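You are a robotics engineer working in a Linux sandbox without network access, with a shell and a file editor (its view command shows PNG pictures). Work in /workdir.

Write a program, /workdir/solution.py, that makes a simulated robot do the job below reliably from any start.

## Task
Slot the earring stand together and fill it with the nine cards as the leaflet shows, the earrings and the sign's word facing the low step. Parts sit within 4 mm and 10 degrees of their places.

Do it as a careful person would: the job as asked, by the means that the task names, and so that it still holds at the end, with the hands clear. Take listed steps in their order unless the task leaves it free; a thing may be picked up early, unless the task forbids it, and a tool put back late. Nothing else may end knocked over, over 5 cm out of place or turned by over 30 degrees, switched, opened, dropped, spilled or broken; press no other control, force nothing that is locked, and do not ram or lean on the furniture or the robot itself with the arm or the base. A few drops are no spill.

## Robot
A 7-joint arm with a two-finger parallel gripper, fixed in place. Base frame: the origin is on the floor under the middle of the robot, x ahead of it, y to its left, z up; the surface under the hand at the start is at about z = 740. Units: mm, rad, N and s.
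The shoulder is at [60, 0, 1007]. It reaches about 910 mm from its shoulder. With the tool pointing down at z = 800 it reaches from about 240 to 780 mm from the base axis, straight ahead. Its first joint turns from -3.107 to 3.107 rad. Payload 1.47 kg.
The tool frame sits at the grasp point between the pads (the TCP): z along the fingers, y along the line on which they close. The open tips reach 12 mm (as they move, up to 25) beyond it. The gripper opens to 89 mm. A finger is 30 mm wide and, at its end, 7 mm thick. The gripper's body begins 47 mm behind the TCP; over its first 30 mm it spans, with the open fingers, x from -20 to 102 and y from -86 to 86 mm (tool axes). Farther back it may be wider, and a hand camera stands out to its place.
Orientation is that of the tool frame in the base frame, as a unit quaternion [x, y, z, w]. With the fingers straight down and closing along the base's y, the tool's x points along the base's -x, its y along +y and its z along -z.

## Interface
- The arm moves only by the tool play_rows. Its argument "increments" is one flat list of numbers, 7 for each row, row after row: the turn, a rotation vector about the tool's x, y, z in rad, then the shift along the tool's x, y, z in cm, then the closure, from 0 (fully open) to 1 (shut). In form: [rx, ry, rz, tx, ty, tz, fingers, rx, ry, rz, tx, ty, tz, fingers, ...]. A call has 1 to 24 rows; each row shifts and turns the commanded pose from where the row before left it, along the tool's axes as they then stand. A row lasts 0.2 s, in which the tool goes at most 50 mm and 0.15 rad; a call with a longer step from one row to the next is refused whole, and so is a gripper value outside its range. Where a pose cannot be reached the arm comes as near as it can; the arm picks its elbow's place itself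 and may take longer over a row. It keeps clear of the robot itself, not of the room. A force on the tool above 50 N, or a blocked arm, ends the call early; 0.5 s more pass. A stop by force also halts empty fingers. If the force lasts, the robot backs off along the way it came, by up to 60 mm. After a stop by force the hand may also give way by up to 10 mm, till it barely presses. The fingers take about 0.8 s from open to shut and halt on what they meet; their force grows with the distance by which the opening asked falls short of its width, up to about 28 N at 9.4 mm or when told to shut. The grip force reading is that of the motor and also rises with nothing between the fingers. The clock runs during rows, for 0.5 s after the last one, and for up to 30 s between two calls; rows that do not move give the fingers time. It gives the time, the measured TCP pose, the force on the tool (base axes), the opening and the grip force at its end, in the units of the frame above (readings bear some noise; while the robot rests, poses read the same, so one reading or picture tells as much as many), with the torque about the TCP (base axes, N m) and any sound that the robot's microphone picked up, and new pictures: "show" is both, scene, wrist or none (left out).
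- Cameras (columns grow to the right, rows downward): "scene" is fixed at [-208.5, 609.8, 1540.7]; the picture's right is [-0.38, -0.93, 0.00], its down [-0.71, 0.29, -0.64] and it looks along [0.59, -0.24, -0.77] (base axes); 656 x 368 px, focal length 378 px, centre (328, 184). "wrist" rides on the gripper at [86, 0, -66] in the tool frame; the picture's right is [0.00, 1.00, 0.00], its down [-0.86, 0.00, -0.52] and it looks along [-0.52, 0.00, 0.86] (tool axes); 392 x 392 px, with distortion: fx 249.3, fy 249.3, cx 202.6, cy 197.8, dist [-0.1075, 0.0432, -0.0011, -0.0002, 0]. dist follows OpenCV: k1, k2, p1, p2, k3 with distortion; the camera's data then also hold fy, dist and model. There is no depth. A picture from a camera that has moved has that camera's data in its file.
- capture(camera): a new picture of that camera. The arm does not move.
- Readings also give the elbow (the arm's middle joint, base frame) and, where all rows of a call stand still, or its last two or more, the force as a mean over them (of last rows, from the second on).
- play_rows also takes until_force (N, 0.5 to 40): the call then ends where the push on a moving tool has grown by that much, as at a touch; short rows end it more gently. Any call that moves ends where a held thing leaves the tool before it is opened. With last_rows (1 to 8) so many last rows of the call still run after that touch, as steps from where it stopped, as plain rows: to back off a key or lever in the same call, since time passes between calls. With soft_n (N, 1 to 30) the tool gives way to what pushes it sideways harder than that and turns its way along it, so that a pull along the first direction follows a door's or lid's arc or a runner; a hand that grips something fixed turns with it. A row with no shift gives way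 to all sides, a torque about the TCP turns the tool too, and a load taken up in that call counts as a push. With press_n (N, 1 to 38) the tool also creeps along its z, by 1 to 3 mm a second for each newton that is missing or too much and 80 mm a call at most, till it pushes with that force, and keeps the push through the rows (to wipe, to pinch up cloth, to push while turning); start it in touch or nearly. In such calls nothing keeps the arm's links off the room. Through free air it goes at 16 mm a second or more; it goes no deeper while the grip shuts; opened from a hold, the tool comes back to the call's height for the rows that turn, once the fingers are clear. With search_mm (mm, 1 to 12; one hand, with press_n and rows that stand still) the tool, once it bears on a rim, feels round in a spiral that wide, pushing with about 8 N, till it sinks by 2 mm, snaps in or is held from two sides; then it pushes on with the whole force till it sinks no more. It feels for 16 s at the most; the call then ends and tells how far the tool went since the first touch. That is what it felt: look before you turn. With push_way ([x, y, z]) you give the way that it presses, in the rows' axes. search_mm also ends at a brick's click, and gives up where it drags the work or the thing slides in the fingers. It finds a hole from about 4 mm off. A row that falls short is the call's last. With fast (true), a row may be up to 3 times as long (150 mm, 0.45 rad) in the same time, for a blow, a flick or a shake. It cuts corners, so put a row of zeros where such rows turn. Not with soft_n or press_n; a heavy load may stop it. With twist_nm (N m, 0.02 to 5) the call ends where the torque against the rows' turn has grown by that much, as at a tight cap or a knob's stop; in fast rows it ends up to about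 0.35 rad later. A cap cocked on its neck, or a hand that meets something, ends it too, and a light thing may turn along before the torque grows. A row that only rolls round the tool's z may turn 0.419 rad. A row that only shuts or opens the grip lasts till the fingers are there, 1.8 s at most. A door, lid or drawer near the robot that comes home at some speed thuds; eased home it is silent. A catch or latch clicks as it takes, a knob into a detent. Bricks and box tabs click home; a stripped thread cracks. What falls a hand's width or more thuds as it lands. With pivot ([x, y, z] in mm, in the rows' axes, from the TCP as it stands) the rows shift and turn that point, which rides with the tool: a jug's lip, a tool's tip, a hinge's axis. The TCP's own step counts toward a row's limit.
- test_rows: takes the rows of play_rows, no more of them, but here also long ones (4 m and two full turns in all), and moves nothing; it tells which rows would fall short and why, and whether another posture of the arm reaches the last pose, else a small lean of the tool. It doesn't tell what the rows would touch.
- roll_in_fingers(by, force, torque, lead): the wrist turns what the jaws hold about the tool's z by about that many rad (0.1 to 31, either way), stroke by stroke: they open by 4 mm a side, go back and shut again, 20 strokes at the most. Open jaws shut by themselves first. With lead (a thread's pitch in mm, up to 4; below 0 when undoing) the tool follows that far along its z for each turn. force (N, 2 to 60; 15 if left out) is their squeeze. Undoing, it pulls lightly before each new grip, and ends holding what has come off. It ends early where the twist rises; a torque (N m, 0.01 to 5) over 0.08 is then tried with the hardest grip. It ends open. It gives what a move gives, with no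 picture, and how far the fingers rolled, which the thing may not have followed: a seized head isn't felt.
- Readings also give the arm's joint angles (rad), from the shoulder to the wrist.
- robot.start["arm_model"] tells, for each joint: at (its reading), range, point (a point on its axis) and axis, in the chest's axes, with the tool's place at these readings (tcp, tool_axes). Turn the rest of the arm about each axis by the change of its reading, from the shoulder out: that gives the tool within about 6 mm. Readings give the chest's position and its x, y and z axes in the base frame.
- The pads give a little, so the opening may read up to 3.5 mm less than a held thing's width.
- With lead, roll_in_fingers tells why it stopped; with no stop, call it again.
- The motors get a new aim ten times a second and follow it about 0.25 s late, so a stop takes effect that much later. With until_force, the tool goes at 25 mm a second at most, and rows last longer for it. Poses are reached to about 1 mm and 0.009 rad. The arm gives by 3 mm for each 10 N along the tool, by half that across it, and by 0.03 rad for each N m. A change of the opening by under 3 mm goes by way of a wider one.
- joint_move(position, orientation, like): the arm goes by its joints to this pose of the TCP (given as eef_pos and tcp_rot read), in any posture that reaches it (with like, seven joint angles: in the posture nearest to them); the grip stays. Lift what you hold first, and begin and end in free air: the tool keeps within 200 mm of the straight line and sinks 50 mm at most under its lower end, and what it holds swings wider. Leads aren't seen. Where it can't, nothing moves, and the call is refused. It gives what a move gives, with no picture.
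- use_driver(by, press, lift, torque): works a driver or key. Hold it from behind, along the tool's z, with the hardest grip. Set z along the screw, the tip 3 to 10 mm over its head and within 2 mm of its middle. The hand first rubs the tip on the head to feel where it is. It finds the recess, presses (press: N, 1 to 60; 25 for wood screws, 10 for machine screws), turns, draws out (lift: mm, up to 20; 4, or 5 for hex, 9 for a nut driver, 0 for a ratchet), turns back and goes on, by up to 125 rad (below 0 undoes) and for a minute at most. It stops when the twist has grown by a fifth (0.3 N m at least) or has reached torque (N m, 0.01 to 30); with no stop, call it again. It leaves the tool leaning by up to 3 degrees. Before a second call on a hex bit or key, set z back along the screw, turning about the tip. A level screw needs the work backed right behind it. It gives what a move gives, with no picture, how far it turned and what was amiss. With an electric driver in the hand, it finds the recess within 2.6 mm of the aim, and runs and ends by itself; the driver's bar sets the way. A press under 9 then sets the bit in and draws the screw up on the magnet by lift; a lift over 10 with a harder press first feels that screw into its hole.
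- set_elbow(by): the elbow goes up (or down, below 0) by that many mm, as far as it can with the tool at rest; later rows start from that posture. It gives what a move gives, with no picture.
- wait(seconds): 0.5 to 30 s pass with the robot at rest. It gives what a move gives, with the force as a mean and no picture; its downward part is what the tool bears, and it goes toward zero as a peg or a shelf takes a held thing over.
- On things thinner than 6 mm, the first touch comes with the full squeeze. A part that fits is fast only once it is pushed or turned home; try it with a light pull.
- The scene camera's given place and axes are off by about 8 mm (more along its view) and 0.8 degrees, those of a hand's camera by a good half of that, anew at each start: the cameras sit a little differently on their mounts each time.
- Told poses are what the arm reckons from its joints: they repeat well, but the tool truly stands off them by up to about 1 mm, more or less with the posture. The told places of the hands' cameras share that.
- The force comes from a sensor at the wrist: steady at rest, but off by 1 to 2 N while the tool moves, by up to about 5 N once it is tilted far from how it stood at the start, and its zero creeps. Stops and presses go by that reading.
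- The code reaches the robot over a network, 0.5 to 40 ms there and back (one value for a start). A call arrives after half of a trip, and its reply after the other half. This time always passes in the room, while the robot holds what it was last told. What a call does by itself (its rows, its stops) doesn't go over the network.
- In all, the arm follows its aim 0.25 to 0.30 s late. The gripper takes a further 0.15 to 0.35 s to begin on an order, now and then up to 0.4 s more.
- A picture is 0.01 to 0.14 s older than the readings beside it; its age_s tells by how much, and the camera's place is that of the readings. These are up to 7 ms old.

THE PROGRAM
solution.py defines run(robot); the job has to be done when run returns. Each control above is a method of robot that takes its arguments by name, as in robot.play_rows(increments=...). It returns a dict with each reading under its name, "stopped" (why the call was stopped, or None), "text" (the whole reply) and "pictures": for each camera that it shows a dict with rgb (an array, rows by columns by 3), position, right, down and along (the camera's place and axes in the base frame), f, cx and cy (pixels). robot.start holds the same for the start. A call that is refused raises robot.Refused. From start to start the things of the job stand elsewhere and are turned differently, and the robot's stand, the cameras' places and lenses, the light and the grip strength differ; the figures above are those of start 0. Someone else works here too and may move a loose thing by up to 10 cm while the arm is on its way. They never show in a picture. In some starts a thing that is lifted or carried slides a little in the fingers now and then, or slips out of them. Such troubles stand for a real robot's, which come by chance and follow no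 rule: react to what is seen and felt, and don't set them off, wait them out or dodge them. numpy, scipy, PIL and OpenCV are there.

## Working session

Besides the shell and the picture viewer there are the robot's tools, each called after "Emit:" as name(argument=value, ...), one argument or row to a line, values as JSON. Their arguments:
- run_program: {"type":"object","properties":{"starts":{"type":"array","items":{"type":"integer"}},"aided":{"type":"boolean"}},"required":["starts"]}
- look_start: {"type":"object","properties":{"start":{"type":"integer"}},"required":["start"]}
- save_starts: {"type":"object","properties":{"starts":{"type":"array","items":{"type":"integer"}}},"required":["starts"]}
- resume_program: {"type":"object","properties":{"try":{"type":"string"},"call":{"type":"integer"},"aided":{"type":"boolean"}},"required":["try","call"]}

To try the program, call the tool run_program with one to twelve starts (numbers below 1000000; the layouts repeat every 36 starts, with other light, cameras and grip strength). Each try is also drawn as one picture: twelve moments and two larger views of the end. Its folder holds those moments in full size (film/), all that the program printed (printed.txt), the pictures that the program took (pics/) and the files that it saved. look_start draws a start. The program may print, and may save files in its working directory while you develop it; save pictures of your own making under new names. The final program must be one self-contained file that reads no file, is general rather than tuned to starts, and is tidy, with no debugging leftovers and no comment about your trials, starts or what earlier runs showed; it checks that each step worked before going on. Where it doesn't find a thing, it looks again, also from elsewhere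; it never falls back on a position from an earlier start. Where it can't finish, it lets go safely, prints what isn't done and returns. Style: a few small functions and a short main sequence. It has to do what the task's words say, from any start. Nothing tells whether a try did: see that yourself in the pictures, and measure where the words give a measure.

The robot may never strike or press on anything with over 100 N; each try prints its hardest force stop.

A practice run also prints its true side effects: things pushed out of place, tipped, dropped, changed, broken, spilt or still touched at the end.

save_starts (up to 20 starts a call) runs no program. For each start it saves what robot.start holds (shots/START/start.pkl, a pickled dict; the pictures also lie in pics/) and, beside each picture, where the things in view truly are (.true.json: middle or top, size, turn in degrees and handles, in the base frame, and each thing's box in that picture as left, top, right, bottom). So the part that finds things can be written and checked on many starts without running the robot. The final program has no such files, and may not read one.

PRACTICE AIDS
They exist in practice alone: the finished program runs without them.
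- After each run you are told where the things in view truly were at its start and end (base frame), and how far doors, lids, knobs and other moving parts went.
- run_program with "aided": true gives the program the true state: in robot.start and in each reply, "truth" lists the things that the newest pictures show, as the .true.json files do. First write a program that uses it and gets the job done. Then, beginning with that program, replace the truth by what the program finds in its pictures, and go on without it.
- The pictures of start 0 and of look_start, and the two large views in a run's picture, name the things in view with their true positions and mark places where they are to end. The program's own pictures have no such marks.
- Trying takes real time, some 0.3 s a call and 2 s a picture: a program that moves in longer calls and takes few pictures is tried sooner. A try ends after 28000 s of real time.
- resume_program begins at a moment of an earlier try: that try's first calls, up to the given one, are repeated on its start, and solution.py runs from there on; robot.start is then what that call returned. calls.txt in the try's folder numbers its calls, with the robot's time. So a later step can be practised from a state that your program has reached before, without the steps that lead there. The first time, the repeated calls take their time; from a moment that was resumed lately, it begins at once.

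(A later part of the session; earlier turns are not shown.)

```bash
cd /workdir && cat src/e_bench.py src/f_survey.py
```

```text
# ---------------------------------------------------------------- the bench

NUDGED = (2, 2, 0.7, 0.002, 0.002, 0.012)
SEEN = 0.5
# The table, and the room behind the board where the leaflet stands.
ROOM = [(-900, 900, -221, 600, -200, -BOARD_THICKNESS), (-380, 380, 190, 500, -12, 60),
        (-380, 380, 225, 500, 60, 150), (-380, 380, 270, 500, 150, 270)]


class Bench:
    """What is known of the board and the parts, and the ways to move among them."""

    def __init__(self, robot):
        self.arm = Arm(robot)
        self.board, self.base = Part("board", BOARD), Part("base", BASE, np.eye(4))
        self.sides = [Part(f"{name} side", SIDE, pose((x, 0, 0), (0, 0, np.pi / 2)), [self.base])
                      for name, x in (("left", -SIDE_X), ("right", SIDE_X))]
        self.rails = [Part(f"{name} rail", RAIL, pose((0, y, z + 3)), self.sides)
                      for name, (y, z) in zip(("low", "middle", "top"), SEATS)]
        self.cards = [Part(name, CARD, rail.place @ pose((x, 0, 0)), [rail])
                      for rail, row in zip(self.rails, LEAFLET) for name, x in zip(row[::-1], CARD_X[::-1])]
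        self.sign = Part("sign", SIGN, pose((0, POST_NOTCH[0], POST_NOTCH[1] - 8)), self.sides)
        self.parts = [self.board, self.base, *self.sides, *self.rails, *self.cards, self.sign]
        self.base.seated = True
        self.held = self.grip = self.hold = self.origin = self.mat = None
        self.daring, self.misses, self.random = 4.0, [], np.random.default_rng(0)

    def others(self, *parts):
        if self.held:
            self.held.pose = self.arm.pose @ self.hold
        return solids_of([p for p in self.parts if p not in parts])

    def obstacles(self, *parts):
        return np.r_[self.others(*parts), solids(self.board.pose, ROOM)]

    def room(self, tools, width, obstacles, load=None, hold=None, enough=30.0):
        """The least gap that the hand and its load keep at these poses."""
        moving = [hand_solids(T, width) for T in tools]
        moving += [solids(T @ hold, load.shape.boxes) for T in tools if load]
        return clearance(np.concatenate(moving), obstacles, enough)

    def route(self, goal, step):
        """The poses on the way to the goal: up, across and down, as high as the things need."""
        arm, obstacles, routes = self.arm, self.obstacles(self.held), []
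        gap = 10 if not self.held else 24 if self.held.shape is SIDE else 14
        for lift in (0, 12, 25, 40, 60, 85, 120, 160, 200, 240):
            top = max(arm.aim[2, 3], goal[2, 3]) + lift
            first, last = (arm.within_reach(raised(T, top - T[2, 3])) for T in (arm.aim, goal))
            legs = [[arm.line(arm.aim, first, s), [arm.within_reach(T) for T in arm.line(first, last, s)],
                     arm.line(last, goal, s)] for s in (10, step)]
            up, across, down = (self.room(leg, arm.width, obstacles, self.held, self.hold, gap) for leg in legs[0])
            routes.append((across + 2 * min(up, down, 3) - lift / 25, sum((leg + leg[-1:] for leg in legs[1]), [])))
            if across >= gap and min(up, down) >= 3:
                break
        return max(routes, key=lambda route: route[0])[1]

    def untwine(self):
        """Go up into free air and back to the usual posture. A flipped wrist swings wide in that."""
        arm, obstacles = self.arm, self.obstacles(self.held)
        gap = 150 if abs(arm.joints[4]) > 1.5 else 55
        for lift in range(0, 330, 30):
            above = arm.within_reach(raised(arm.aim, lift))
            if self.room([above], arm.width, obstacles, self.held, self.hold, gap) >= gap:
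                break
        arm.move(above, 30)
        arm.untwine(above)

    def travel(self, goal):
        arm = self.arm
        for again in (False, True):
            if again or abs(arm.joints[2]) > 0.7 or abs(arm.joints[4]) > 1.8:
                self.untwine()
            arrived = arm.play(self.route(goal, 25 if self.held else 35) + [goal])
            if self.held and arm.width < 1:
                raise Trouble("it slipped out")
            if arrived:
                return
            if arm.reply["stopped"]:
                break
        raise Trouble("the arm was stopped on its way")

    def over(self, x, y, z, heading, pitch):
        """A tool pose in the board's frame; the camera is on the side that heading (degrees) gives."""
        return self.board.pose @ pose((x, y, z), (0, 0, np.radians(heading))) @ DOWN @ turned(y=pitch)

    def look_from(self, tool):
        self.travel(self.arm.within_reach(tool))
        return self.arm.look()

    def look_at(self, point, toward, distance):
        """A picture of the point, taken from that direction."""
        arm, obstacles, options = self.arm, self.obstacles(self.held), []
        lean = pose(point, Rotation.align_vectors([toward], [(0, 0, 1)])[0].as_rotvec())
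        for back, angle in itertools.product((0, 50, 100, 150), np.arange(16) * np.pi / 8):
            eye = lean @ pose((0, 0, distance + back), (0, 0, angle))
            wanted = eye @ DOWN @ turned(y=0.42) @ pose((-86, 0, 66))
            tool = arm.within_reach(wanted)
            cost = (back / 100 + np.linalg.norm(tool - wanted) / 100 + np.arccos(-tool[2, 2])
                    + 0.1 * abs(arm.heading(tool)[1] - arm.heading(arm.aim)[1]))
            gap = self.room([tool], arm.width, obstacles, self.held, self.hold)
            options.append((cost + 30 - gap + max(-arm.spare_reach(tool), 0), tool))
        return self.look_from(min(options, key=lambda option: option[0])[1])

    def refit(self, part, views, sigma, pivot=(0, 0, 0)):
        """Correct a part's pose if the pictures show it about there."""
        T, score = fit(part.shape, part.pose, views, self.others(part), sigma, pivot)
        if score > SEEN:
            part.pose = T
        return score > SEEN

    def places(self, views, measure, size, height, extent, count, blocks):
        """Level poses at which the pictures show a patch of that colour and size."""
        frame = raised(self.board.pose, height)
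        values = ground_map(views, frame, extent, 4, lambda v: measure(*log_colours(v, self.mat)), blocks)
        headings = np.radians(np.arange(-90, 90, 2))
        return [frame @ T for T in best_places(values, extent, 4, patch(*size), np.hypot(*size) / 2 + 20,
                                               headings, count)]


# ---------------------------------------------------------------- finding the parts

WORK_AREA = (-440, 500, -260, 190)


def lay_out(bench, board):
    """Expect the parts in the board's holders."""
    bench.board.pose = board
    bench.sign.pose = board @ pose((*SIGN_HOLDER, 0))
    for side, (x, y) in zip(bench.sides, SIDE_HOLDERS):
        side.pose = board @ pose((x, y, 14), (0, 0, np.pi / 2))
    for card, (x, y) in zip(bench.cards, CARD_HOLDERS):
        card.pose = board @ pose((x, y + 0.4, 6), (0.14, 0, 0))


def find_board(bench):
    scene = View(bench.arm.robot.start["pictures"]["scene"])
    for x, guess in itertools.product((20, -60, 100), board_guesses([scene], TABLE + BOARD_THICKNESS)):
        lay_out(bench, guess)
        view = bench.look_from(bench.over(x, -30, 260, 180, 0.3))
        bench.mat = mat_colour(view, guess)
        place, = bench.places([view], walnut, (220, 160), 18, (-270, 270, -220, 200), 1, solids_of([]))
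        T, score = fit(BASE, place, [view], solids_of([]), (5, 5, 8, 0.012, 0.012, 0.025))
        if score > SEEN:
            bench.base.pose = raised(levelled(T), place[2, 3] - T[2, 3])
            lay_out(bench, raised(bench.base.pose, -18))
            return view
    raise Trouble("the board was not found")


def find_mount(bench, views):
    """Work out how the camera really sits on the hand, from its pictures of the board and the base."""
    sightings = []
    for view, part in itertools.product(views, (bench.board, bench.base)):
        blocks = bench.others(part, bench.board)
        T, score = fit(part.shape, part.pose, [view], blocks, (8, 8, 8, 0.012, 0.012, 0.015))
        sightings += [(part, view, T, blocks)] * int(score > 0.55)
    mount, (board, bench.base.pose) = calibrate(sightings, [bench.board, bench.base])
    lay_out(bench, board)
    for view in views:
        view.pose = view.told @ mount
    bench.arm.mount = mount @ centring(views)
    note("mount", (twist(mount) * K).round(2), (twist(bench.arm.mount) * K).round(2), len(sightings))


def name_cards(bench, above):
    fronts = [bench.look_from(bench.over(-250, y - 20, 105, 255, -0.2)) for y in (-150, -95, -40)]
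    for card in bench.cards:
        bench.refit(card, [above] + fronts, (1, 1, 1, 0.04, 0.005, 0.01))
    table = [[likeness(other.name, card.pose, [fronts[i // 3]], bench.mat, bench.others(card))
              for i, card in enumerate(bench.cards)] for other in bench.cards]
    poses = [bench.cards[i].pose for i in linear_sum_assignment(table, maximize=True)[1]]
    note("cards", linear_sum_assignment(table, maximize=True)[1], np.max(table, 1).round(2))
    for card, T in zip(bench.cards, poses):
        card.pose = T


def upper_face(T):
    """The quarter turns about its x that bring a lying part's frame nearest to upright."""
    return int(np.rint(np.arctan2(-T[2, 1], T[2, 2]) / (np.pi / 2))) % 4


def settled(bench, T):
    """A rail that lies well within the mat lies flat on it."""
    x, y, z = apply(inv(bench.board.pose), T[:3, 3])
    face = turned(x=upper_face(T) * np.pi / 2)
    if abs(x) < 350 and abs(y + 25) < 145 and z < 15 and abs(T[2, 0]) < 0.04:
        return levelled(T @ face) @ inv(face)
    return T


def fit_rail(bench, guess, views, blocks):
    rolls = [guess @ turned(x=roll) for roll in np.arange(8) * np.pi / 4]
    T, score = best_fit(RAIL, rolls, views, blocks, (8, 3, 5, 0.15, 0.03, 0.025))
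    return settled(bench, T), score


def walnut_share(bench, T, views, blocks):
    """How much of a rail's length at T shows walnut; nothing if other things fill that place."""
    if clearance(solids(T, RAIL.boxes), blocks) < -5:
        return 0.0
    strip = ground_map(views, raised(T @ turned(x=upper_face(T) * np.pi / 2), 4), (-90, 91, -6, 7), 12,
                       lambda view: walnut(*log_colours(view, bench.mat)), blocks)
    return np.sum(strip > 0.15) / max(np.sum(strip >= 0), 8)


def find_rails(bench, views, heights=(12,)):
    """Give the rails whose place isn't known the likeliest places in the pictures."""
    for rail in [rail for rail in bench.rails if rail.pose is None]:
        blocks = bench.others()
        places = [raised(T, -5) for height in heights
                  for T in bench.places(views, walnut, (200, 24), height, WORK_AREA, 2, blocks)]
        found = [fit_rail(bench, T, views, blocks) for T in places
                 if clearance(solids(T, RAIL.boxes), solids_of(bench.rails)) > -8]
        found = [(score * walnut_share(bench, T, views, blocks), T) for T, score in found]
        merit, T = max(found, key=lambda f: f[0], default=(0, None))
        note("rail", round(merit, 2))
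        rail.pose = T if merit > 0.25 else None


def inspect_rail(bench, rail):
    """Look at a rail from both of its sides to see which way up it lies."""
    across = levelled(rail.pose)[:3, 1]
    bench.arm.grip(OPEN)
    views = [bench.look_at(rail.pose[:3, 3], (0, 0, 1) + side * across, 210) for side in (0.45, -0.45)]
    T, score = fit_rail(bench, rail.pose, views, bench.others(rail))
    note("inspect", round(score, 2), (twist(inv(rail.pose) @ T) * K).round(1), upper_face(T))
    rail.pose = T if score > SEEN and walnut_share(bench, T, views, bench.others(rail)) > 0.8 else None


def see_stand(bench, views, guesses, sigma):
    """Move the base and what is seated on it to where the pictures show them."""
    stand = [part for part in bench.parts if part.seated]
    frame = [part for part in stand if part.shape is not CARD]
    T, score = best_fit(joined(frame), guesses, views, bench.others(*frame), sigma)
    if score > 0.45:
        moved = T @ inv(bench.base.pose)
        for part in stand:
            part.pose = moved @ part.pose
    return score > 0.45


def find_stand(bench):
    """Search for a base that is no longer where it was."""
    for stop in [(20, -40, 330, 180, 0.4), (0, -80, 330, 90, 0.3), (100, -40, 330, 150, 0.3)]:
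        view = bench.look_from(bench.over(*stop))
        places = bench.places([view], walnut, (220, 160), 18, (-270, 270, -220, 200), 3, solids_of([]))
        places = [T @ turned(z=np.pi * (T[:3, 0] @ bench.base.pose[:3, 0] < 0)) for T in places]
        if see_stand(bench, [view], places + [levelled(bench.base.pose)], (8, 8, 1, 0.002, 0.002, 0.05)):
            return
    raise Trouble("the stand was not found")


def survey(bench):
    bench.arm.grip(0)
    views = [find_board(bench)]
    for stop in [(270, -40, 260, 180, 0.5), (330, -80, 260, 110, 0.4), (0, -50, 140, 90, 0.15),
                 (40, -20, 130, 180, 0.5), (-60, -20, 130, 180, -0.25), (-230, -80, 200, 180, 0.4)]:
        views.append(bench.look_from(bench.over(*stop)))
    find_mount(bench, views)
    bench.arm.grip(OPEN)
    name_cards(bench, views[-1])
    bench.refit(bench.sign, views, (8, 1, 0.5, 0.01, 0.003, 0.01))
    for side in bench.sides:
        bench.refit(side, views, (1, 1, 0.5, 0.01, 0.005, 0.01))
    find_rails(bench, views[:3])


TINTS = {CARD: white, SIDE: birch, SIGN: green}


def sight(bench, part, view):
    """A view with the worth of its pixels in the search for a part, and the depths of what is known."""
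    board = bench.board.pose
    ground = (-354, 354, -174, 124, -12, 0.1) if part.shape is SIDE else (-900, 900, -222, 175, -20, -11.9)
    alike = [other for other in bench.parts if other.shape is part.shape] + [bench.board] * (part.shape is SIDE)
    depths = view.depths(np.r_[bench.others(part), solids(board, ROOM[:1]), view.fingers])
    unlike = view.depths(np.r_[bench.others(*alike), solids(board, [ground])])
    telling = cv2.erode(np.float32((unlike <= depths) & (depths < FAR)), np.ones((5, 5)))
    tint = TINTS[part.shape](*log_colours(view, bench.mat))
    return view, np.minimum(1.6 * tint - 0.6, telling).astype(np.float32), depths


def same_outline(shape, T):
    """The four poses at which a card or the sign fills the same rectangle."""
    over = pose((0, 0, shape.corners[:, 2].max()), (np.pi, 0, 0))
    return [T @ flip @ turned(z=angle) for flip in (np.eye(4), over) for angle in (0, np.pi)]


def read_sign(bench, T, views):
    """The pose of the sign with the outline T, by its notches and its word."""
    blocks = bench.others(bench.sign)
    T, _ = best_fit(SIGN, same_outline(SIGN, T)[::2], views, blocks, (0.5, 0.5, 0.5, 0.01, 0.003, 0.003))
    return max((T, T @ turned(z=np.pi)), key=lambda P: lettering(SIGN, P, views, bench.mat, blocks))


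def read_card(bench, sought, T, views):
    """Give the outline T to the card whose earrings it shows; a card's back is taken for the sought one."""
    seen, poses = (views, bench.mat, bench.others()), same_outline(CARD, T)
    table = np.array([[likeness(card.name, P, *seen) for P in poses] for card in bench.cards])
    best = np.argmax(table.max(1) + [0.1 * (card is sought) + 0.1 * (card.pose is None) for card in bench.cards])
    note("matches", bench.cards[best].name, table[best].round(2), table.max(1).round(1), np.round([lettering(CARD, P, *seen) for P in poses], 2))
    if table[best].max() < 0.3:
        sought.pose, sought.face_seen = max(poses, key=lambda P: P[2, 1]), False
        return
    merits = table[best] * [(1 + 3 * lettering(CARD, P, *seen)) * (1 + 0.5 * P[2, 2] ** 3) for P in poses]
    card = bench.cards[best]
    card.forget()
    card.pose, card.face_seen = poses[np.argmax(merits)], True


def scatter(bench, ruled_out=()):
    """Random points over the work area, none of them near those that are ruled out."""
    points = apply(bench.board.pose, bench.random.uniform((*WORK_AREA[::2], -12), (*WORK_AREA[1::2], 180), (800000, 3)))
    for point in ruled_out:
        points = points[np.linalg.norm(points - point, axis=1) > 70]
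    return np.resize(points, (40, 20000, 3))


def spot(bench, part, views):
    """The pose at which the pictures show the outline of a flat part, or None."""
    shape, sights = part.shape, [sight(bench, part, view) for view in views]
    starts, _ = likely_points(sights, scatter(bench))
    guesses = [cover(shape, sights, starts, bench.random) for _ in range(6 if shape is SIDE else 3)]
    sigma = np.r_[1, 1, 1, 0.8 / shape.levers] * (1 if shape is CARD else 2.5)
    T, score = best_fit(shape, guesses, views, bench.others(part), sigma, shape.middle)
    note("spot", part.name, round(score, 2), (twist(inv(bench.board.pose) @ T) * K).round())
    return T if score > {SIGN: 0.33, SIDE: 0.45, CARD: SEEN}[shape] else None


def inspect(bench, part, point):
    """Look closely from several sides to see just how a part lies near that point. False if none does."""
    if part.shape is RAIL:
        return inspect_rail(bench, part)
    bench.arm.grip(OPEN)
    views = [bench.look_at(point, bench.board.pose[:3, :3] @ toward, 170 if part.shape is CARD else 270)
             for toward in ((0, 0.3, 1), (-0.5, -0.3, 1), (0.4, -0.55, 1))]
    part.forget()
    T = spot(bench, part, views)
    if T is not None and part.shape is CARD:
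        read_card(bench, part, T, views)
    elif T is not None:
        part.pose = read_sign(bench, T, views) if part.shape is SIGN else T
    return T is not None


def see_board(bench, views):
    """Follow the board, with the loose parts on it, and the stand, if they have been nudged."""
    board, stand = bench.board.pose, levelled(bench.base.pose)
    T, score = best_fit(BOARD, [board, raised(stand, board[2, 3] - stand[2, 3])], views, bench.others(bench.board),
                        (5, 5, 0.3, 0.001, 0.001, 0.012))
    moved = levelled(T) @ inv(board)
    note("board", round(score, 2), (twist(inv(board) @ T) * K).round(1))
    if score > SEEN and np.linalg.norm((T - board) @ (-250, -95, 0, 1)) > 2.5:
        for part in bench.parts:
            if part.pose is not None and not part.seated:
                part.pose = moved @ part.pose
    see_stand(bench, views, [stand, moved @ stand], NUDGED)


def find_again(bench, part):
    """Search for a part that is not where it was expected."""
    bench.arm.grip(OPEN)
    near = bench.base.pose[:3, 3] if part.last_seen is None else part.last_seen[:3, 3]
    (x, y, _), ruled_out = apply(inv(bench.board.pose), near), []
    views = [bench.look_from(bench.over(*stop))
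             for stop in [(x, y - 90, 230, 240, 0), (x + 30, y - 20, 260, 180, 0.45)]]
    see_board(bench, views)
    for stop in [(x, y - 60, 260, 90, 0.45), (20, -40, 280, 180, 0.4), (280, -60, 260, 150, 0.45),
                 (-230, -60, 260, 180, 0.45)]:
        views.append(bench.look_from(bench.over(*stop)))
        if part.shape is RAIL:
            find_rails(bench, views, (12, 30, 55, 85, 120))
        else:
            points, votes = likely_points([sight(bench, part, view) for view in views], scatter(bench, ruled_out))
            note("votes", round(votes, 2), apply(inv(bench.board.pose), points[0]).round())
            if votes > 0.2 and not inspect(bench, part, points[0]):
                ruled_out.append(points[0])
        if part.pose is not None:
            return
    raise Stuck("it was not found")
```

```bash
cd /workdir && cat src/g_hand.py; cat tmp/dbg.py; cat tmp/build.sh
```

```text
# ---------------------------------------------------------------- handling

@dataclass
class Grip:
    """A way to hold a part. Its poses are the tool's in the part's frame.

    The fingers come from above to at, feel on till they press, shut, and go through lifts. The part
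    then hangs as taken says; held is the same, or the deeper grip that it needs before it is seated.
    """
    cost: float
    above: np.ndarray
    at: np.ndarray
    lifts: list
    taken: np.ndarray
    held: np.ndarray
    thickness: float
    opening: float
    release: float
    retreat: np.ndarray
    press: float = 0.0


def grips(spots, top, low, thickness, gaps, leans=(0,), hinge=0.0, face=np.eye(4), extra=0.0,
          pitches=np.arange(-4, 5) * 0.15):
    """Grips from above at spots along x, with the fingers from the height top down to low."""
    for x, side, pitch, lean, gap in itertools.product(spots, (0, np.pi), pitches, leans, gaps):
        corner = 16 * abs(np.sin(pitch))
        tool = pose((x, 0, low + corner), (0, 0, side)) @ DOWN @ turned(y=pitch) @ pose((0, 0, -fingertip(thickness)))
        leaning = pose((0, 0, hinge), (lean, 0, 0)) @ pose((0, 0, -hinge)) @ tool
        cost = extra + abs(x - spots[0]) / 60 + abs(pitch - 0.04) + 4 * abs(lean) + 0.3 * (gap != gaps[0])
        if top - low - corner > 4:
            yield Grip(cost, face @ raised(leaning, top - low + 15), face @ leaning, [], face @ tool, face @ tool,
                       thickness, thickness + 2 * gap, thickness + 2 * gap, face[:3, 2] * 1.3 * (top - low + 15))


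def rail_grips(T):
    along, leans, turns = (0, 18, -18, 36, -36, 54, -54), (0, 0.2, -0.2), upper_face(T)
    face = turned(x=turns * np.pi / 2)
    top, thickness = (12, 18) if turns % 2 else (9, 24)
    shallow = grips(along, top, top - 5.5, thickness, [4], face=face, extra=0.4)
    if turns == 0:
        low = min(-6 + 14 * abs(T[2, 1]), 0)
        return [*grips(along, top, low, thickness, [6, 3.5], leans, low), *shallow]
    return [*grips(along, top, top - 9, thickness, [4], leans, top - 9, face), *shallow]


def edge_pinches(grip, edge, width, length):
    """The grip for a part that lies: slanting fingers pinch its jutting edge and raise it till it lines up.

    The frame edge lies at the middle of that edge's underside, with z away from the part and y upward.
    """
    held, tip = inv(edge) @ grip.held, fingertip(grip.thickness)
    depth = -apply(held, [(-16, 0, tip), (16, 0, tip)])[:, 2].min()
    pressing = (2, np.arccos((grip.thickness + 2.8) / 28), 2)
    for deepest, slope, press in [*itertools.product((9, 6.5, 4), (0, 0.2, 0.4, 0.55, 0.7, 0.85, 1), [0]), pressing]:
        shallow = raised(held, depth - deepest)
        x, _, z = apply(inv(shallow), np.outer(np.linspace(-0.35, 0.35, 15), (width, 0, 0))).T
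        bite = np.minimum(tip - z, 16 - abs(x)).max()
        if bite < min(3.5, 0.8 * deepest):
            continue
        skewed = grip.thickness / np.cos(slope) + deepest * np.tan(slope)
        tool = turned(x=-slope) @ pose((0, (skewed - grip.thickness) / 2, 0)) @ shallow
        lifts = [edge @ pose((0, length * np.sin(a), length * (np.cos(a) - 1))) @ tool for a in np.linspace(0, slope, 10)]
        risk = 0.9 if press else 6 * slope ** 2 / bite + (9 - bite) / 20
        yield replace(grip, cost=grip.cost + 0.3 + risk, opening=skewed + (5 if press else 8), press=press,
                      above=lifts[0] @ pose((0, 0, -deepest - 20)), at=lifts[0] @ pose((0, 0, -1.5 if press else 0)),
                      lifts=lifts, taken=edge @ shallow)


PINCHES = {SIDE: ([62], 35.5, 10), CARD: ([0], 16, 8), SIGN: ([0, 18, -18, 36, -36], 25, 10)}


def pinches(shape, T, turns=None):
    """Grips on the faces of a flat part: those that can seat it, or any at the edge so many quarter turns on."""
    face, half = turned(y=(turns or 0) * np.pi / 2), shape.plate[0, 3]
    x, _, z = apply(inv(face), shape.corners).T
    top, ends, lean = z.max(), x[z > z.max() - 1], (T @ face)[2, 1]
    spots, depth, gap = PINCHES[shape]
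    spots = spots if turns is None else ends.mean() + np.array([0, 8, -8, 16, -16][:1 + int(np.ptp(ends) / 10)])
    leans = (0, 0.07, -0.07, 0.14, -0.14) if shape is SIGN else (0,)
    yield from grips(spots, top, top - depth, 2 * half, [gap], leans, z.min() + 6, face)
    if abs(lean) > 0.3 and shape is not SIDE:
        edge = face @ pose((ends.mean(), 0, top), (0, 0, np.pi * (lean < 0))) @ pose((0, -half, 0))
        for grip in grips(spots, top, top - depth, 2 * half, [gap], face=face):
            yield from edge_pinches(grip, edge, np.ptp(ends), np.ptp(z))


def flat_grips(shape, T):
    """Grips on a flat part that lies: across a side or the sign, or on a card's earrings."""
    face = turned(x=-np.sign(T[2, 1]) * np.pi / 2)
    if shape is CARD:
        return list(grips([0], 16, 1, 22, [8], face=pose((0, 0, 27)) @ face)) * int(T[2, 1] < 0)
    if shape is SIGN:
        return list(grips((0, 25, -25, 50, -50), 14, -1.5, 42, [8], face=pose((0, 0, 21)) @ face))
    return [*grips([0], 14, -2, 72.5, [7], face=pose((-8, 0, 24.7)) @ face),
            *grips([0], 14, -2, 18, [8], face=pose((64.7, 0, 116)) @ face @ turned(z=np.pi / 2), extra=0.2)]


def post_grips(T):
    """Slanting grips across the post of a side that lies, with which it can be stood up."""
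    face = pose((64.7, 0, 125), (0, 0, -np.sign(T[2, 1]) * np.pi / 2)) @ turned(y=-np.pi / 2)
    options = [grips((0, 12, -12), 6, low, 18, [8], face=face, extra=0.4 + low / 15, pitches=(0.6, 0.75, 0.9, 1.05))
               for low in (-15, -11, -7)]
    return [grip for grip in itertools.chain(*options) if grip.held[2, 2] < 0]


EASY, HOVER = 1.5, 22.0
GIVE = 0.5  # The arm yields outward as it pushes down.
PROBES = [(0, 0), (0, 0), (2.5, 0), (-2.5, 0), (0, 0), (5, 0), (-5, 0), (0, 0), (0, 2), (0, -2), (8, 0), (-8, 0)]
DEPTH = {SIDE: 11.5, RAIL: 11, CARD: 9, SIGN: 24}
PLAY = {SIDE: (1.5, 1, 0.5, 0.012, 0.003, 0.008), RAIL: (3, 3, 1, 0.005, 0.005, 0.02),
        CARD: (0.7, 1, 0.5, 0.045, 0.004, 0.01), SIGN: (0.1, 1, 0.3, 0.02, 0.003, 0.008)}


def target(part):
    """Where the part is to sit, by the parts that bear it."""
    left, right = (apply(s.pose @ inv(s.place) @ part.place, (x, 0, 0))
                   for s, x in ((part.supports[0], -SIDE_X), (part.supports[-1], SIDE_X)))
    return pose((left + right) / 2, (0, 0, np.arctan2(*(right - left)[1::-1])))


def strain(bench, tools, width, obstacles):
    """What it costs to have the hand at these poses, for want of reach or room."""
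    spare = min(bench.arm.spare_reach(tool) for tool in tools)
    if spare < 4:
        return np.inf
    body = np.concatenate([solids(tool, BODY) for tool in tools])
    gap = min(bench.room(tools, width, obstacles, enough=3), clearance(body, obstacles, 8) - 5)
    return 0.02 * max(25 - spare, 0) + max(2.5 - gap, 0)


def plan(bench, options, start, goals, obstacles):
    """The cheapest of these grips and goals with room and reach at both ends, as (cost, grip, goal)."""
    best = (4.0, None, None)
    for grip in sorted(options, key=lambda g: g.cost):
        if grip.cost > best[0]:
            break
        taking = strain(bench, [start @ T for T in (grip.above, grip.at, *grip.lifts[-1:])], grip.opening, obstacles)
        taking += 0.4 * sum(np.all(abs(twist(inv(miss) @ start @ grip.at)) < [12] * 3 + [0.35] * 3) for miss in bench.misses)
        for goal in goals * int(grip.cost + taking < best[0]):
            leaving = strain(bench, [goal @ grip.held, raised(goal @ grip.held, 30)], grip.release, obstacles)
            first, last = (bench.arm.heading(tool)[1] for tool in (start @ grip.at, goal @ grip.held))
            cost = grip.cost + max(taking, leaving) + 0.02 * abs(first - 0.3) + 0.04 * abs(last - first)
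            best = min(best, (cost, grip, goal), key=lambda option: option[0])
    return best


def plan_seating(bench, part, start):
    """How to bring the part from the pose start to its seat."""
    if part.shape is RAIL:
        options = rail_grips(start) if upper_face(start) == 0 else []
    else:
        options = pinches(part.shape, start) if part.face_seen else []
    return plan(bench, options, start, both_ways(part, target(part)), bench.obstacles(part))


def ease(bench, rail, obstacles):
    """The cost of the best grip on a rail where it lies."""
    return plan(bench, rail_grips(rail.pose), rail.pose, [rail.pose], obstacles)[0]


def both_ways(part, goal):
    return [goal, goal @ turned(z=np.pi)] if part.shape is RAIL else [goal]


def lose(part, why):
    part.forget()
    raise Trouble(why)


def close_on(bench, part, grip, path):
    """Shut the fingers at the first of these poses, go through the others, and lift the part clear."""
    arm = bench.arm
    arm.grip(0)
    note("shut", arm.width, arm.force)
    arm.play(path[1:], until_force=12)
    note("gripped", part.name, arm.width, arm.force, arm.reply["gripper_force"], round(grip.cost, 2), len(path))
    off_centre = untwist(twist(inv(arm.pose) @ path[-1]) * (1, 0, 1, 0, 1, 0) * (len(path) == 1))
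    bench.held, bench.grip, bench.hold, bench.origin = part, grip, off_centre @ inv(grip.taken), arm.pose
    if not 0.5 * grip.thickness < arm.width < 1.2 * grip.thickness + (7 if part.shape is CARD else 2):
        let_go(bench, part.pose)
        lose(part, "the fingers missed it")
    out = unit((arm.aim @ bench.hold)[:3, :3] @ grip.retreat)
    if not arm.move(pose(20 * out) @ arm.aim if out[2] > 0.9 else raised(arm.aim, 20), 4, until_force=15):
        raise Trouble("it did not come free")


def see_face(bench, part):
    """Measure where an upright flat part stands, which a look along its edge doesn't tell."""
    front = part.pose[:3, 1] * np.sign(part.pose[:3, 1] @ (bench.arm.shoulder - part.pose[:3, 3]))
    for toward in (0.7 * front + (0, 0, 1), -0.5 * front + (0, 0, 1)):
        view = bench.look_at(apply(part.pose, part.shape.middle), toward, 230)
        if bench.refit(part, [view], (8, 1.5, 0.4, 0.015, 0.002, 0.015)):
            return
    lose(part, "it has been moved")


def pick(bench, part, grip):
    arm = bench.arm
    arm.grip(grip.opening)
    view = bench.look_from(part.pose @ grip.above)
    seen = bench.refit(part, [view], PLAY[part.shape])
    if part.shape is RAIL and not (seen and walnut_share(bench, part.pose, [view], bench.others(part)) > 0.7):
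        lose(part, "it has been moved")
    above, path = arm.within_reach(part.pose @ grip.above), [part.pose @ T for T in (grip.at, *grip.lifts)]
    arm.move(above)
    bench.misses.append(path[0])
    if not arm.move(path[0], 4, until_force=5) and np.linalg.norm((arm.pose - path[0])[:3, 3]) > 3:
        arm.move(above)
        lose(part, "the fingers met something")
    if grip.press:
        arm.press(grip.press)
        path = [pose((arm.aim - path[1])[:3, 3]) @ T for T in path]
    close_on(bench, part, grip, path)
    bench.misses.pop()


def free_spots(bench):
    """Level frames on the mat and on the base where there may be room to put a part down."""
    return [bench.board.pose @ pose((x, y, 0)) for x, y in ((0, -130), (245, -95))] + [bench.base.pose @ pose((20, 0, 0))]


def square_up(bench):
    """Stand the held flat part on its bottom edge, so that it can be gripped afresh."""
    arm, part, grip, obstacles = bench.arm, bench.held, bench.grip, bench.obstacles(bench.held)
    upright = raised(pose(-part.place[:3, 3]) @ part.place, -part.shape.corners[:, 2].min())
    stands = vacant([spot @ upright for spot in free_spots(bench)], part.shape, obstacles)
    if not stands:
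        return
    stand = min(stands, key=lambda T: strain(bench, [T @ grip.held, raised(T @ grip.held, 30)], grip.release, obstacles))
    bench.travel(raised(stand @ inv(bench.hold), HOVER + 5))
    arm.move(raised(stand @ inv(bench.hold), -8), 3, until_force=2.5)
    note("squared", (arm.pose @ bench.hold - stand)[:3, 3].round(1))
    if part.shape is CARD:
        arm.grip(grip.thickness + 5)
        arm.move(stand @ grip.held, 3, until_force=3)
        close_on(bench, part, replace(grip, taken=grip.held, lifts=[]), [stand @ grip.held])
    else:
        let_go(bench, stand)
        see_face(bench, part)
        take(bench, part)


def see_hold(bench, view):
    """Measure how far a held rail or side has slid or swung. Cards and the sign show too little."""
    part = bench.held
    if part.shape in (RAIL, SIDE):
        shape, sigma = (RAIL, (1.2, 0.4, 1.5, 0.003, 0.008, 0.003)) if part.shape is RAIL else \
            (SIDE_FOOT, (0.3, 0.2, 0.3, 0.001, 0.008, 0.001))
        pads = pose(apply(inv(bench.hold), (0, 0, 15)))
        options = [view], bench.others(part), sigma, pads[:3, 3]
        firm, firm_score = fit(shape, part.pose, *options)
        swings = [raised(part.pose, -sag) @ pads @ turned(y=0.02 * k) @ inv(pads)
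                  for k in range(-5, 6) for sag in ((0, 5) if part.shape is RAIL else (0,))]
        slid, slid_score = best_fit(shape, swings, *options)
        note("hold", part.name, round(firm_score, 2), round(slid_score, 2), (twist(inv(part.pose) @ (slid if slid_score > firm_score + 0.1 else firm)) * K).round(1))
        bench.hold = inv(bench.arm.pose) @ (slid if slid_score > firm_score + 0.1 else firm)


def line_up(bench, part):
    """Hold the part over its place and measure both. Gives the tool's pose that seats it."""
    for _ in range(4):
        above = raised(target(part) @ inv(bench.hold), DEPTH[part.shape] + HOVER)
        if np.linalg.norm((above - bench.arm.aim)[:2, 3]) > 15:
            bench.travel(above)
        else:
            bench.arm.move(above, 5)
        view = bench.arm.look()
        see_hold(bench, view)
        if not see_stand(bench, [view], [levelled(bench.base.pose)], NUDGED):
            find_stand(bench)
            continue
        for support in part.supports:
            bench.refit(support, [view], (0.4, 0.4, 0.3, 0.005, 0.002, 0.003))
        home = target(part) @ inv(bench.hold)
        if np.linalg.norm((home - above)[:2, 3]) < 8:
            return home
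    raise Trouble("it could not be lined up")


def push_home(arm, home):
    """Go down gently, giving way to the slot's bevel, until the part bears. Gives how far short it stays."""
    unloaded, short, start = arm.force, np.inf, arm.aim
    for force in (4, 4, 5, 5, 6, 6):
        arm.play([start] + arm.line(start, raised(home, -2.5), 1.5) + [raised(home, -2.5)], until_force=force)
        before, short = short, arm.pose[2, 3] - home[2, 3]
        aside = (arm.force - unloaded) * (1, 1, 0)
        note("   push", round(short, 1), (home[:3, :3].T @ aside).round(1))
        if short < 2 or short > before - 0.5 and np.linalg.norm(aside) < 0.35:
            break
        home = pose(0.7 * aside / max(np.linalg.norm(aside), 0.5)) @ home
        start = raised(home, short + 0.5)
    return short


def let_go(bench, rest):
    """Open the fingers and draw them off the part, which is then expected at the pose rest."""
    arm, part, grip = bench.arm, bench.held, bench.grip
< truncated lines 299-312 >
...et + GIVE * unit((arm.shoulder - home[:3, 3]) * (1, 1, 0))) @ home
        above = raised(home, DEPTH[part.shape] + HOVER)
        arm.move(raised(above, 5 - HOVER), 4, until_force=4)
        short = push_home(arm, home)
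        note("inserted", part.name, offset, round(short, 1), arm.force)
        if arm.width < 0.5 * bench.grip.thickness:
            raise Trouble("it slipped out")
        if short < 4:
            return let_go(bench, target(part))
        arm.move(raised(arm.aim, above[2, 3] - arm.aim[2, 3]), 4)
    raise Trouble("it did not go in")


def misfit(part, T):
    """How far a part at T is from sitting in its place, at its ends."""
    tilt = abs(T[2, 0]) + (T[2, 2] < 0.97)
    return np.linalg.norm((T - target(part))[:3, 3]) + part.shape.corners[:, 0].max() * tilt


def looks_seated(bench, part, view):
    leans = (0.16, 0.08, 0, -0.14) if part.shape is CARD else (0,)
    T, score = best_fit(part.shape, [target(part) @ turned(x=lean) for lean in leans], [view],
                        bench.others(part), (0.7, 0.7, 1.5, 0.02, 0.012, 0.006))
    note("check", part.name, round(score, 2), (twist(inv(target(part)) @ T) * K).round(1))
    return score > SEEN and misfit(part, T) < 3.5


def check_seats(bench, parts):
    """See from the front, and if need be from its left and right, which of these parts sit in their places."""
    middle = np.mean([apply(target(part), part.shape.middle) for part in parts], 0)
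    aside = -np.sign(parts[0].place[0, 3]) if parts[0].shape is SIDE else 0
    for part in parts:
        part.pose = target(part) @ turned(x=0.16 * (part.shape is CARD))
    for toward in ((0.6 * aside, -0.5, 1), (-0.4, -0.3, 1), (0.4, -0.6, 1)):
        view = bench.look_at(middle, bench.base.pose[:3, :3] @ toward, 230)
        if not see_stand(bench, [view], [levelled(bench.base.pose)], NUDGED):
            find_stand(bench)
        for part in parts:
            part.seated = looks_seated(bench, part, view)
        parts = [part for part in parts if not part.seated]
        if not parts:
            return True
    for part in parts:
        part.forget()
    return False


def rail_moves(bench, rail):
    """Grips and goals that stand a rail upright on a free spot, or tip it toward that."""
    turns = upper_face(rail.pose)
    roll = (0, -0.62, -2.0, 0.62)[turns]
    lowest = 12 * abs(np.sin(roll)) + 9 * abs(np.cos(roll))
    spots = [(x, y) for x in (245, 0, 130) for y in (-125, -70, -150, -100, -45)]
    for drop, (x, y) in itertools.product((0.5, 6, 12, 20) if turns else (0.5,), spots):
        goals = [T @ turned(x=roll) for T in both_ways(rail, bench.board.pose @ pose((x, y, lowest + drop)))]
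        if clearance(solids(goals[0], RAIL.boxes), bench.others(rail, bench.board)) > 22:
            yield rail_grips(rail.pose), goals


def vacant(poses, shape, obstacles, gaps=(50, 25, 6)):
    """The poses that leave the widest of these gaps round the shape."""
    for gap in gaps:
        roomy = [T for T in poses if clearance(solids(raised(T, gap), shape.boxes), obstacles, gap) > gap - 1]
        if roomy:
            break
    return roomy


def round_spots(bench, shape, attitude):
    """Poses of the shape in that attitude on the free spots, at all headings."""
    corners = apply(attitude, shape.corners)
    foot = np.r_[(corners.min(0) + corners.max(0))[:2] / 2, corners[:, 2].min()]
    return [spot @ turned(z=k * np.pi / 4) @ pose(-foot) @ attitude for spot in free_spots(bench) for k in range(8)]


def on_ledges(bench, part):
    """Poses at which a flat part lies with its top out over a ledge: the base, or the front card holder."""
    shape, board = part.shape, bench.board.pose
    if shape is SIDE:
        ledges = [bench.base.pose @ pose((20, -160, 0)), board @ pose((0, -260, 0)), board @ pose((245, -260, 0))]
    elif shape is SIGN:
        ledges = [board @ pose((-250, -176, 14))]
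    else:
        ledges = [board @ pose((x, -182, 14)) for x, _ in CARD_HOLDERS[:3]]
    lying = (pose((0, 0, shape.plate[0, 3]), (np.pi / 2, 0, 0)) @ turned(z=np.pi * (part.pose[2, 1] < 0))
             @ pose((0, 0, -shape.corners[:, 2].max())))
    return vacant([ledge @ lying for ledge in ledges], shape, bench.obstacles(part), [4])


def plate_moves(bench, part):
    """Grips and goals for a fallen flat part: stand a side up, lay it over a ledge, or else flat and face up."""
    shape, obstacles = part.shape, bench.obstacles(part)
    ledges = on_ledges(bench, part) if part.face_seen and abs(part.pose[2, 1]) > 0.5 else []
    if shape is SIDE:
        stands = vacant(round_spots(bench, shape, np.eye(4)), shape, obstacles, [6])
        stands = [T for T in stands if plan_seating(bench, part, T)[0] < EASY]
        yield post_grips(part.pose), stands
        ledges = [T for T in ledges if plan(bench, post_grips(T), T, stands, obstacles)[0] < 0.6]
    else:
        ledges = [T for T in ledges if plan_seating(bench, part, T)[0] < EASY]
    yield flat_grips(shape, part.pose), ledges
    flat = vacant(round_spots(bench, shape, turned(x=-np.pi / 2)), shape, obstacles)
    if part.pose[2, 1] < 0 and not ledges and not vacant([part.pose], shape, obstacles, [25]):
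        yield flat_grips(shape, part.pose), vacant(flat, shape, obstacles, [30])
    for turns in (0, 2, 1, 3, 0.5, 1.5, 2.5, 3.5):
        face = turned(y=turns * np.pi / 2)
        hinge = face @ pose((0, 0, apply(inv(face), shape.corners)[:, 2].min()))
        tipped = hinge @ turned(x={SIDE: 0.45, CARD: 0.75, SIGN: 0.95}[shape]) @ inv(hinge)
        yield pinches(shape, part.pose, turns), [T @ tipped for T in flat]


def plan_move(bench, part):
    """How to lay a part down so that it is easier to take, as (cost, grip, goal)."""
    best = (4.0, None, None)
    for options, goals in (rail_moves if part.shape is RAIL else plate_moves)(bench, part):
        best = min(best, plan(bench, options, part.pose, goals, bench.obstacles(part)), key=lambda option: option[0])
        if best[0] < 0.9:
            break
    return best


def move(bench, part, grip, goal):
    """Lay a part down at the goal and see how it has come to lie."""
    note("move", part.name, round(grip.cost, 2), grip.thickness, len(grip.lifts), (twist(inv(bench.board.pose) @ goal) * K).round())
    pick(bench, part, grip)
    bench.travel(raised(goal @ inv(bench.hold), 15))
    bench.arm.move(raised(goal @ inv(bench.hold), -1.5), 2, until_force=2.5)
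    let_go(bench, raised(goal, bench.board.pose[2, 3] + 10 - goal[2, 3]) if part.shape is RAIL else goal)
    part.last_seen = goal
    inspect(bench, part, apply(goal, part.shape.middle))


def free_rails(bench):
    """Move the rails that the sides would shut in."""
    for rail in bench.rails:
        if rail.pose is None:
            find_again(bench, rail)
        now = bench.obstacles(rail, *bench.sides)
        later = np.concatenate([now] + [solids(target(side), SIDE.boxes) for side in bench.sides])
        if ease(bench, rail, later) > max(ease(bench, rail, now) + 0.3, 0.8):
            _, grip, goal = plan_move(bench, rail)
            if grip:
                move(bench, rail, grip, goal)


def choose_rail(bench, rail):
    """Of the loose rails, take the handiest one for this seat."""
    loose = [other for other in bench.rails if other.pose is not None and not other.seated]
    handiest = min(loose, key=lambda other: upper_face(other.pose) % 2 + ease(bench, other, bench.obstacles(other)))
    rail.pose, handiest.pose = handiest.pose, rail.pose
    if rail.last_seen is not None or rail.pose[2, 2] < 1 - 1e-9:
        rail.last_seen = rail.pose
        inspect_rail(bench, rail)


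def make_ready(bench, part):
    """Lay the part anew until it can be brought to its seat. Gives the grip and the goal for that."""
    for _ in range(4):
        if part.pose is None:
            raise Trouble("it was not seen")
        cost, grip, goal = plan_seating(bench, part, part.pose)
        move_cost, move_grip, move_goal = plan_move(bench, part) if cost > EASY or grip.press else (cost, None, None)
        if min(cost, move_cost) >= bench.daring:
            break
        if grip and cost < move_cost + 0.3:
            return grip, goal
        move(bench, part, move_grip, move_goal)
    raise Stuck("there is no room to grip it")


def take(bench, part):
    """Pick the part up in a grip that can seat it. A rail may go in either way round."""
    grip, goal = make_ready(bench, part)
    pick(bench, part, grip)
    flip = inv(target(part)) @ goal
    bench.grip, bench.hold = replace(grip, held=flip @ grip.held), bench.hold @ flip


def recover(bench):
    """Leave the hand empty and clear: put back what it still holds."""
    arm, part = bench.arm, bench.held
    if part and arm.width > 1:
        arm.play(bench.route(raised(bench.origin, HOVER), 20))
        arm.move(bench.origin, 3, until_force=4)
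        arm.grip(arm.width + 10)
    if part:
        part.pose, bench.held = arm.pose @ bench.hold, None
        part.forget()
    arm.move(arm.within_reach(raised(arm.aim, 45)), 10)


def put_in(bench, part):
    if part.pose is None:
        find_again(bench, part)
    if part.shape is SIDE:
        free_rails(bench)
    if misfit(part, part.pose) > 3:
        carry_in(bench, part)
    if not check_seats(bench, [part]):
        raise Trouble("it does not sit in its place")


def carry_in(bench, part):
    if part.shape is RAIL:
        choose_rail(bench, part)
    loose = solids_of([other for other in bench.parts[2:] if other is not part and not other.seated])
    if min(clearance(solids(raised(target(part), z), part.shape.boxes), loose) for z in (0, HOVER)) < 0:
        raise Stuck("something lies in its place")
    if part.shape is SIGN and part.last_seen is None:
        see_face(bench, part)
    take(bench, part)
    insert(bench, part)


def place(bench, part):
    """Put a part in, with further tries if that goes wrong."""
    for _ in range(3):
        try:
            return put_in(bench, part)
        except Trouble as trouble:
            print(f"{part.name}: {trouble}")
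            recover(bench)
            if isinstance(trouble, Stuck):
                return


def complete(bench, step):
    """Do one of the leaflet's steps. A part that is hard to get at waits till the others have made room."""
    for daring, part in itertools.product((1.2, 2.2, 3, 4), step):
        bench.daring = daring
        if not part.seated and all(support.seated for support in part.supports):
            place(bench, part)


def run(robot):
    bench = Bench(robot)
    try:
        survey(bench)
        for step in (bench.sides, bench.rails, bench.cards, [bench.sign]):
            complete(bench, step)
        if bench.sign.seated and not check_seats(bench, [part for part in bench.parts[:1:-1] if part.seated]):
            complete(bench, bench.parts[2:])
    except Trouble as trouble:
        print(trouble)
    recover(bench)
    missing = [part.name for part in bench.parts[2:] if not part.seated]
    print("Not done: " + ", ".join(missing) if missing else "The stand is complete.")


import pickle as _pickle
K = np.array([1, 1, 1, 57.3, 57.3, 57.3])
_notes = None
def note(*a):
    print(_rec.n, *a, file=_notes, flush=True)
class _Rec:
    def __init__(s, r):
        s._r = r; s.start = r.start; s.Refused = r.Refused; s._f = open('log.pkl', 'wb'); _pickle.dump(('start', {}, r.start), s._f); s.n = 0
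        s.fits = open('fits.pkl', 'wb')
    def __getattr__(s, name):
        def call(**kw):
            try:
                out = getattr(s._r, name)(**kw)
            except s.Refused as e:
                note('   # REFUSED', name, e); s.n += 1; _pickle.dump((name, kw, {'refused': str(e)}), s._f); raise
            s.n += 1
            _pickle.dump((name, kw, out), s._f); s._f.flush(); s.last = out
            extra = [l for l in out['text'].split('\n') if l.split(':')[0] not in ('time','eef_pos','tcp_rot','force','moment','gripper_width','gripper_force','joint angles','elbow','chest position','chest axes',"joints allow a turn about the tool's z of",'taken','mean force')]
            extra = [l[:110] for l in extra if 'as much as was asked' not in l]
            if extra: note('   #', name, out.get('time'), extra)
            if name == 'capture' and out.get('truth') and _bench.held:
                p = _bench.held; T = _bench.arm.pose @ _bench.hold; c = apply(T, (p.shape.corners.min(0) + p.shape.corners.max(0)) / 2)
                key = p.name if p.shape is CARD else p.name.split()[-1]
                x = min([x for x in out['truth'] if key in x['name']], key=lambda x: np.linalg.norm(x['centre'] - c), default=None)
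                if x: note('  held truth', p.name, (T[:3, :3].T @ (x['centre'] - c)).round(1), x['tilt'], round(np.degrees(np.arccos(min(T[2, 2], 1))), 1))
            return out
        return call
_names = {id(SIDE_FOOT): 'SIDE', id(BASE): 'BASE', id(SIDE): 'SIDE', id(RAIL): 'RAIL', id(SIGN): 'SIGN', id(CARD): 'CARD', id(BOARD): 'BOARD'}
_fit = fit
def fit(shape, guess, views, blocks, sigma, pivot=(0, 0, 0), *a, **k):
    import sys
    T, score = _fit(shape, guess, views, blocks, sigma, pivot, *a, **k)
    f = sys._getframe(1); who = f.f_code.co_name
    while who in ('refit', '<listcomp>', '<genexpr>', 'best_fit'): f = f.f_back; who = f.f_code.co_name
    nm = _names.get(id(shape), 'STAND')
    _pickle.dump(dict(n=_rec.n, who=who, shape=nm, geom=(shape.edges, shape.boxes) if nm == 'STAND' else None, guess=guess, T=T, score=score, views=[(v.call, v.pose) for v in views], blocks=blocks.astype('f4'), sigma=sigma, pivot=pivot, mat=_bench.mat, board=_bench.board.pose), _rec.fits); _rec.fits.flush()
    if who not in ('find_mount', 'fit_rail', 'name_cards', 'check_seat', 'survey', 'see_hold', 'spot', 'looks_seated'):
        note('  fit', who, nm, round(score, 2), (twist(inv(guess @ pose(pivot)) @ T @ pose(pivot)) * K).round(1))
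    return T, score
_look = Arm.look
def _look2(self):
    v = _look(self); v.call = _rec.n; return v
Arm.look = _look2
_binit = Bench.__init__
def _binit2(self, robot):
    global _bench
    _binit(self, robot); _bench = self
Bench.__init__ = _binit2
_tinit = Trouble.__init__
Trouble.__init__ = lambda s, *a: (note('TROUBLE', *a), _tinit(s, *a))[1]
def _saving(fn):
    def wrapped(bench, part, *a):
        b = bench
        if not b.held: _pickle.dump(dict(n=_rec.n, name=part.name, at=fn.__name__, mount=b.arm.mount, scene=getattr(b, 'scene_mount', None), mat=b.mat, closure=b.arm.closure, parts=[(p.pose, p.seated, p.last_seen, p.face_seen) for p in b.parts]), _states); _states.flush()
        return fn(bench, part, *a)
    return wrapped
put_in, pick = _saving(put_in), _saving(pick)
_run = run
def run(robot):
    global _rec, _notes, _states
    _states = open('states.pkl', 'wb')
    np.set_printoptions(suppress=True, linewidth=200)
    _notes = open('notes.txt', 'w')
    _rec = _Rec(robot)
    _run(_rec)
cd /workdir; cat src/*.py tmp/dbg.py > solution.py; python -m pyflakes solution.py 2>/dev/null | head
```

```bash
cd /workdir && sed -n 292,325p src/g_hand.py; cat tmp/slip.py tmp/c1.py tmp/x7.py tmp/calls.py tmp/n.sh tmp/sum.sh tmp/ed.py; ls runs | tail -30
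```

```text
        start = raised(home, short + 0.5)
    return short


def let_go(bench, rest):
    """Open the fingers and draw them off the part, which is then expected at the pose rest."""
    arm, part, grip = bench.arm, bench.held, bench.grip
    back = (arm.aim @ bench.hold)[:3, :3] @ grip.retreat
    arm.grip(grip.release)
    bench.held, part.pose = None, rest
    arm.move(arm.within_reach(pose(back) @ arm.aim), 8)


def insert(bench, part):
    """Feel the part into its slot. After a miss it may have slid in the fingers, so it is gripped afresh."""
    arm = bench.arm
    for count, offset in enumerate(PROBES):
        if bench.grip.lifts or count % 3 == 1 and part.shape is not RAIL:
            square_up(bench)
        home = line_up(bench, part)
        home = pose(target(part)[:3, :2] @ offset + GIVE * unit((arm.shoulder - home[:3, 3]) * (1, 1, 0))) @ home
        above = raised(home, DEPTH[part.shape] + HOVER)
        arm.move(raised(above, 5 - HOVER), 4, until_force=4)
        short = push_home(arm, home)
        note("inserted", part.name, offset, round(short, 1), arm.force)
        if arm.width < 0.5 * bench.grip.thickness:
            raise Trouble("it slipped out")
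        if short < 4:
            return let_go(bench, target(part))
        arm.move(raised(arm.aim, above[2, 3] - arm.aim[2, 3]), 4)
    raise Trouble("it did not go in")


def misfit(part, T):

# ---- practice harness: let a part go in mid-carry
import os as _os
_slipped = set()
_play0 = Arm.play
def _play(self, path, **options):
    p = _bench.held
    if p and not options and p.name in _SLIP and p.name not in _slipped and len(path) > 7:
        _slipped.add(p.name)
        k = _SLIP[p.name] if _SLIP[p.name] is not None else int(_rng.integers(0, min(len(path) - 2, 19 if _rng.random() < 0.35 else 10)))
        poses = [self.aim] + path[:k + 4]
        steps = [twist(inv(a) @ b) for a, b in zip(poses, poses[1:])]
        rows = [float(v) for i, s in enumerate(steps) for v in (*s[3:], *s[:3] / 10, 1.0 if i < k else 1 - (self.width + 4) / OPEN)]
        self.robot.play_rows(increments=rows)
        self.read(dict(self.robot.play_rows(increments=[0, 0, 0, 0, 0, 0, 1.0] * 3), stopped='the held thing left the tool'))
        self.aim, self.doubt = self.pose, 25 * self.SCATTER
        note('SLIP', p.name, k, len(path), self.width)
        return False
    return _play0(self, path, **options)
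Arm.play = _play
_run1 = run
def run(robot):
    global _rng, _SLIP
    _rng = np.random.default_rng(int(robot.start['pictures']['scene']['rgb'].sum()))
    _SLIP = _choose(_rng)
    _run1(robot)
def save_state(tag):
    b = _bench
    _pickle.dump(dict(n=_rec.n, mount=b.arm.mount, mat=b.mat, closure=b.arm.closure, parts=[(p.pose, p.seated, p.last_seen) for p in b.parts]), open(f'state_{_rec.n}_{tag.replace(" ", "_")}.pkl', 'wb'))
_recover0 = recover
def recover(bench):
    p = bench.held
    _recover0(bench)
    if p: save_state(p.name)
def _choose(rng):
    names = [n for row in LEAFLET for n in row[::-1]]
    return {n: None for n in list(rng.permutation(names)[:2]) + ['sign']}
def run(robot):
    bench, part = restore(robot)
    step = [p for p in bench.parts if p.shape is part.shape]
    complete(bench, step)
    print('missing', [p.name for p in step if not p.seated])
exec(open('/workdir/tmp/common.py').read())
d=sys.argv[1]; a=int(sys.argv[2]); b=int(sys.argv[3])
s=int(d.rstrip('/').split('start')[1].split('_')[0]); TB=true_board(s)
L=load(f'{d}/log.pkl')
for i,(n,k,r) in enumerate(L):
    if a<=i<=b:
        if 'eef_pos' in r:
            T=inv(TB)@pose(r['eef_pos'],Rotation.from_quat(r['tcp_rot']).as_rotvec())
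            print(i,n,r['time'],len(k.get('increments',[]))//7,{x:y for x,y in k.items() if x not in('increments','position','orientation','like')},T[:3,3].round(1),'z',T[:3,2].round(3),'hd',round(np.degrees(np.arctan2(T[1,0],T[0,0])),1),'F',r['force'],'M',r['moment'],'w',r['gripper_width'],r['gripper_force'],(r['stopped'] or '')[:60])
            if len(sys.argv)>4: print(np.reshape(k.get('increments',[]),(-1,7)).round(3))
        else: print(i,n)
grep -E "SLIP|SLIDE|TROUBLE| move | spot |squared| board |matches" $1/notes.txt | cut -c1-${3:-120} | head -${2:-40}
# short summary of the runs given
for d in "$@"; do echo "== $d"; grep -E "TROUBLE|#" $d/notes.txt | grep -v "push on the tool" | cut -c1-170 | head -8
grep "inserted" $d/notes.txt | awk '{for(i=1;i<=NF;i++) if($i ~ /\)$/) {v=$(i+1)}; if (v>2.2) print}' | cut -c1-100 | head -6
grep " hold " $d/notes.txt | awk '$6>$5+0.1' | cut -c1-100 | head -4
grep " check " $d/notes.txt | sed 's/\[/ /' | awk '{for(i=1;i<=NF;i++) if($i ~ /^0\.[0-9]+$/) {v=$i; break}; if (v<0.53) print}' | cut -c1-100 | head -4
done
import atexit
_s={}
def edit(p):
    global _p
    _p=p; _s.setdefault(p,open(p).read())
def rep(a,b):
    assert a in _s[_p], a
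    _s[_p]=_s[_p].replace(a,b)
def sub(a,b,new):
    s=_s[_p]; i=s.index(a); j=s.index(b,i) if b else len(s); _s[_p]=s[:i]+new+s[j:]
def save():
    for p,s in _s.items(): open(p,'w').write(s)
016_start62
016_start63
017_start44
018_start44
019_start44
020_start10
020_start11
020_start19
020_start21
020_start25
020_start26
021_start25
022_start58
023_start19
023_start26
023_start30
023_start32
024_start33
024_start34
024_start35
025_start46
026_start46
027_start46
028_start64
028_start65
028_start66
028_start67
029_start67
030_start64
031_start66
```

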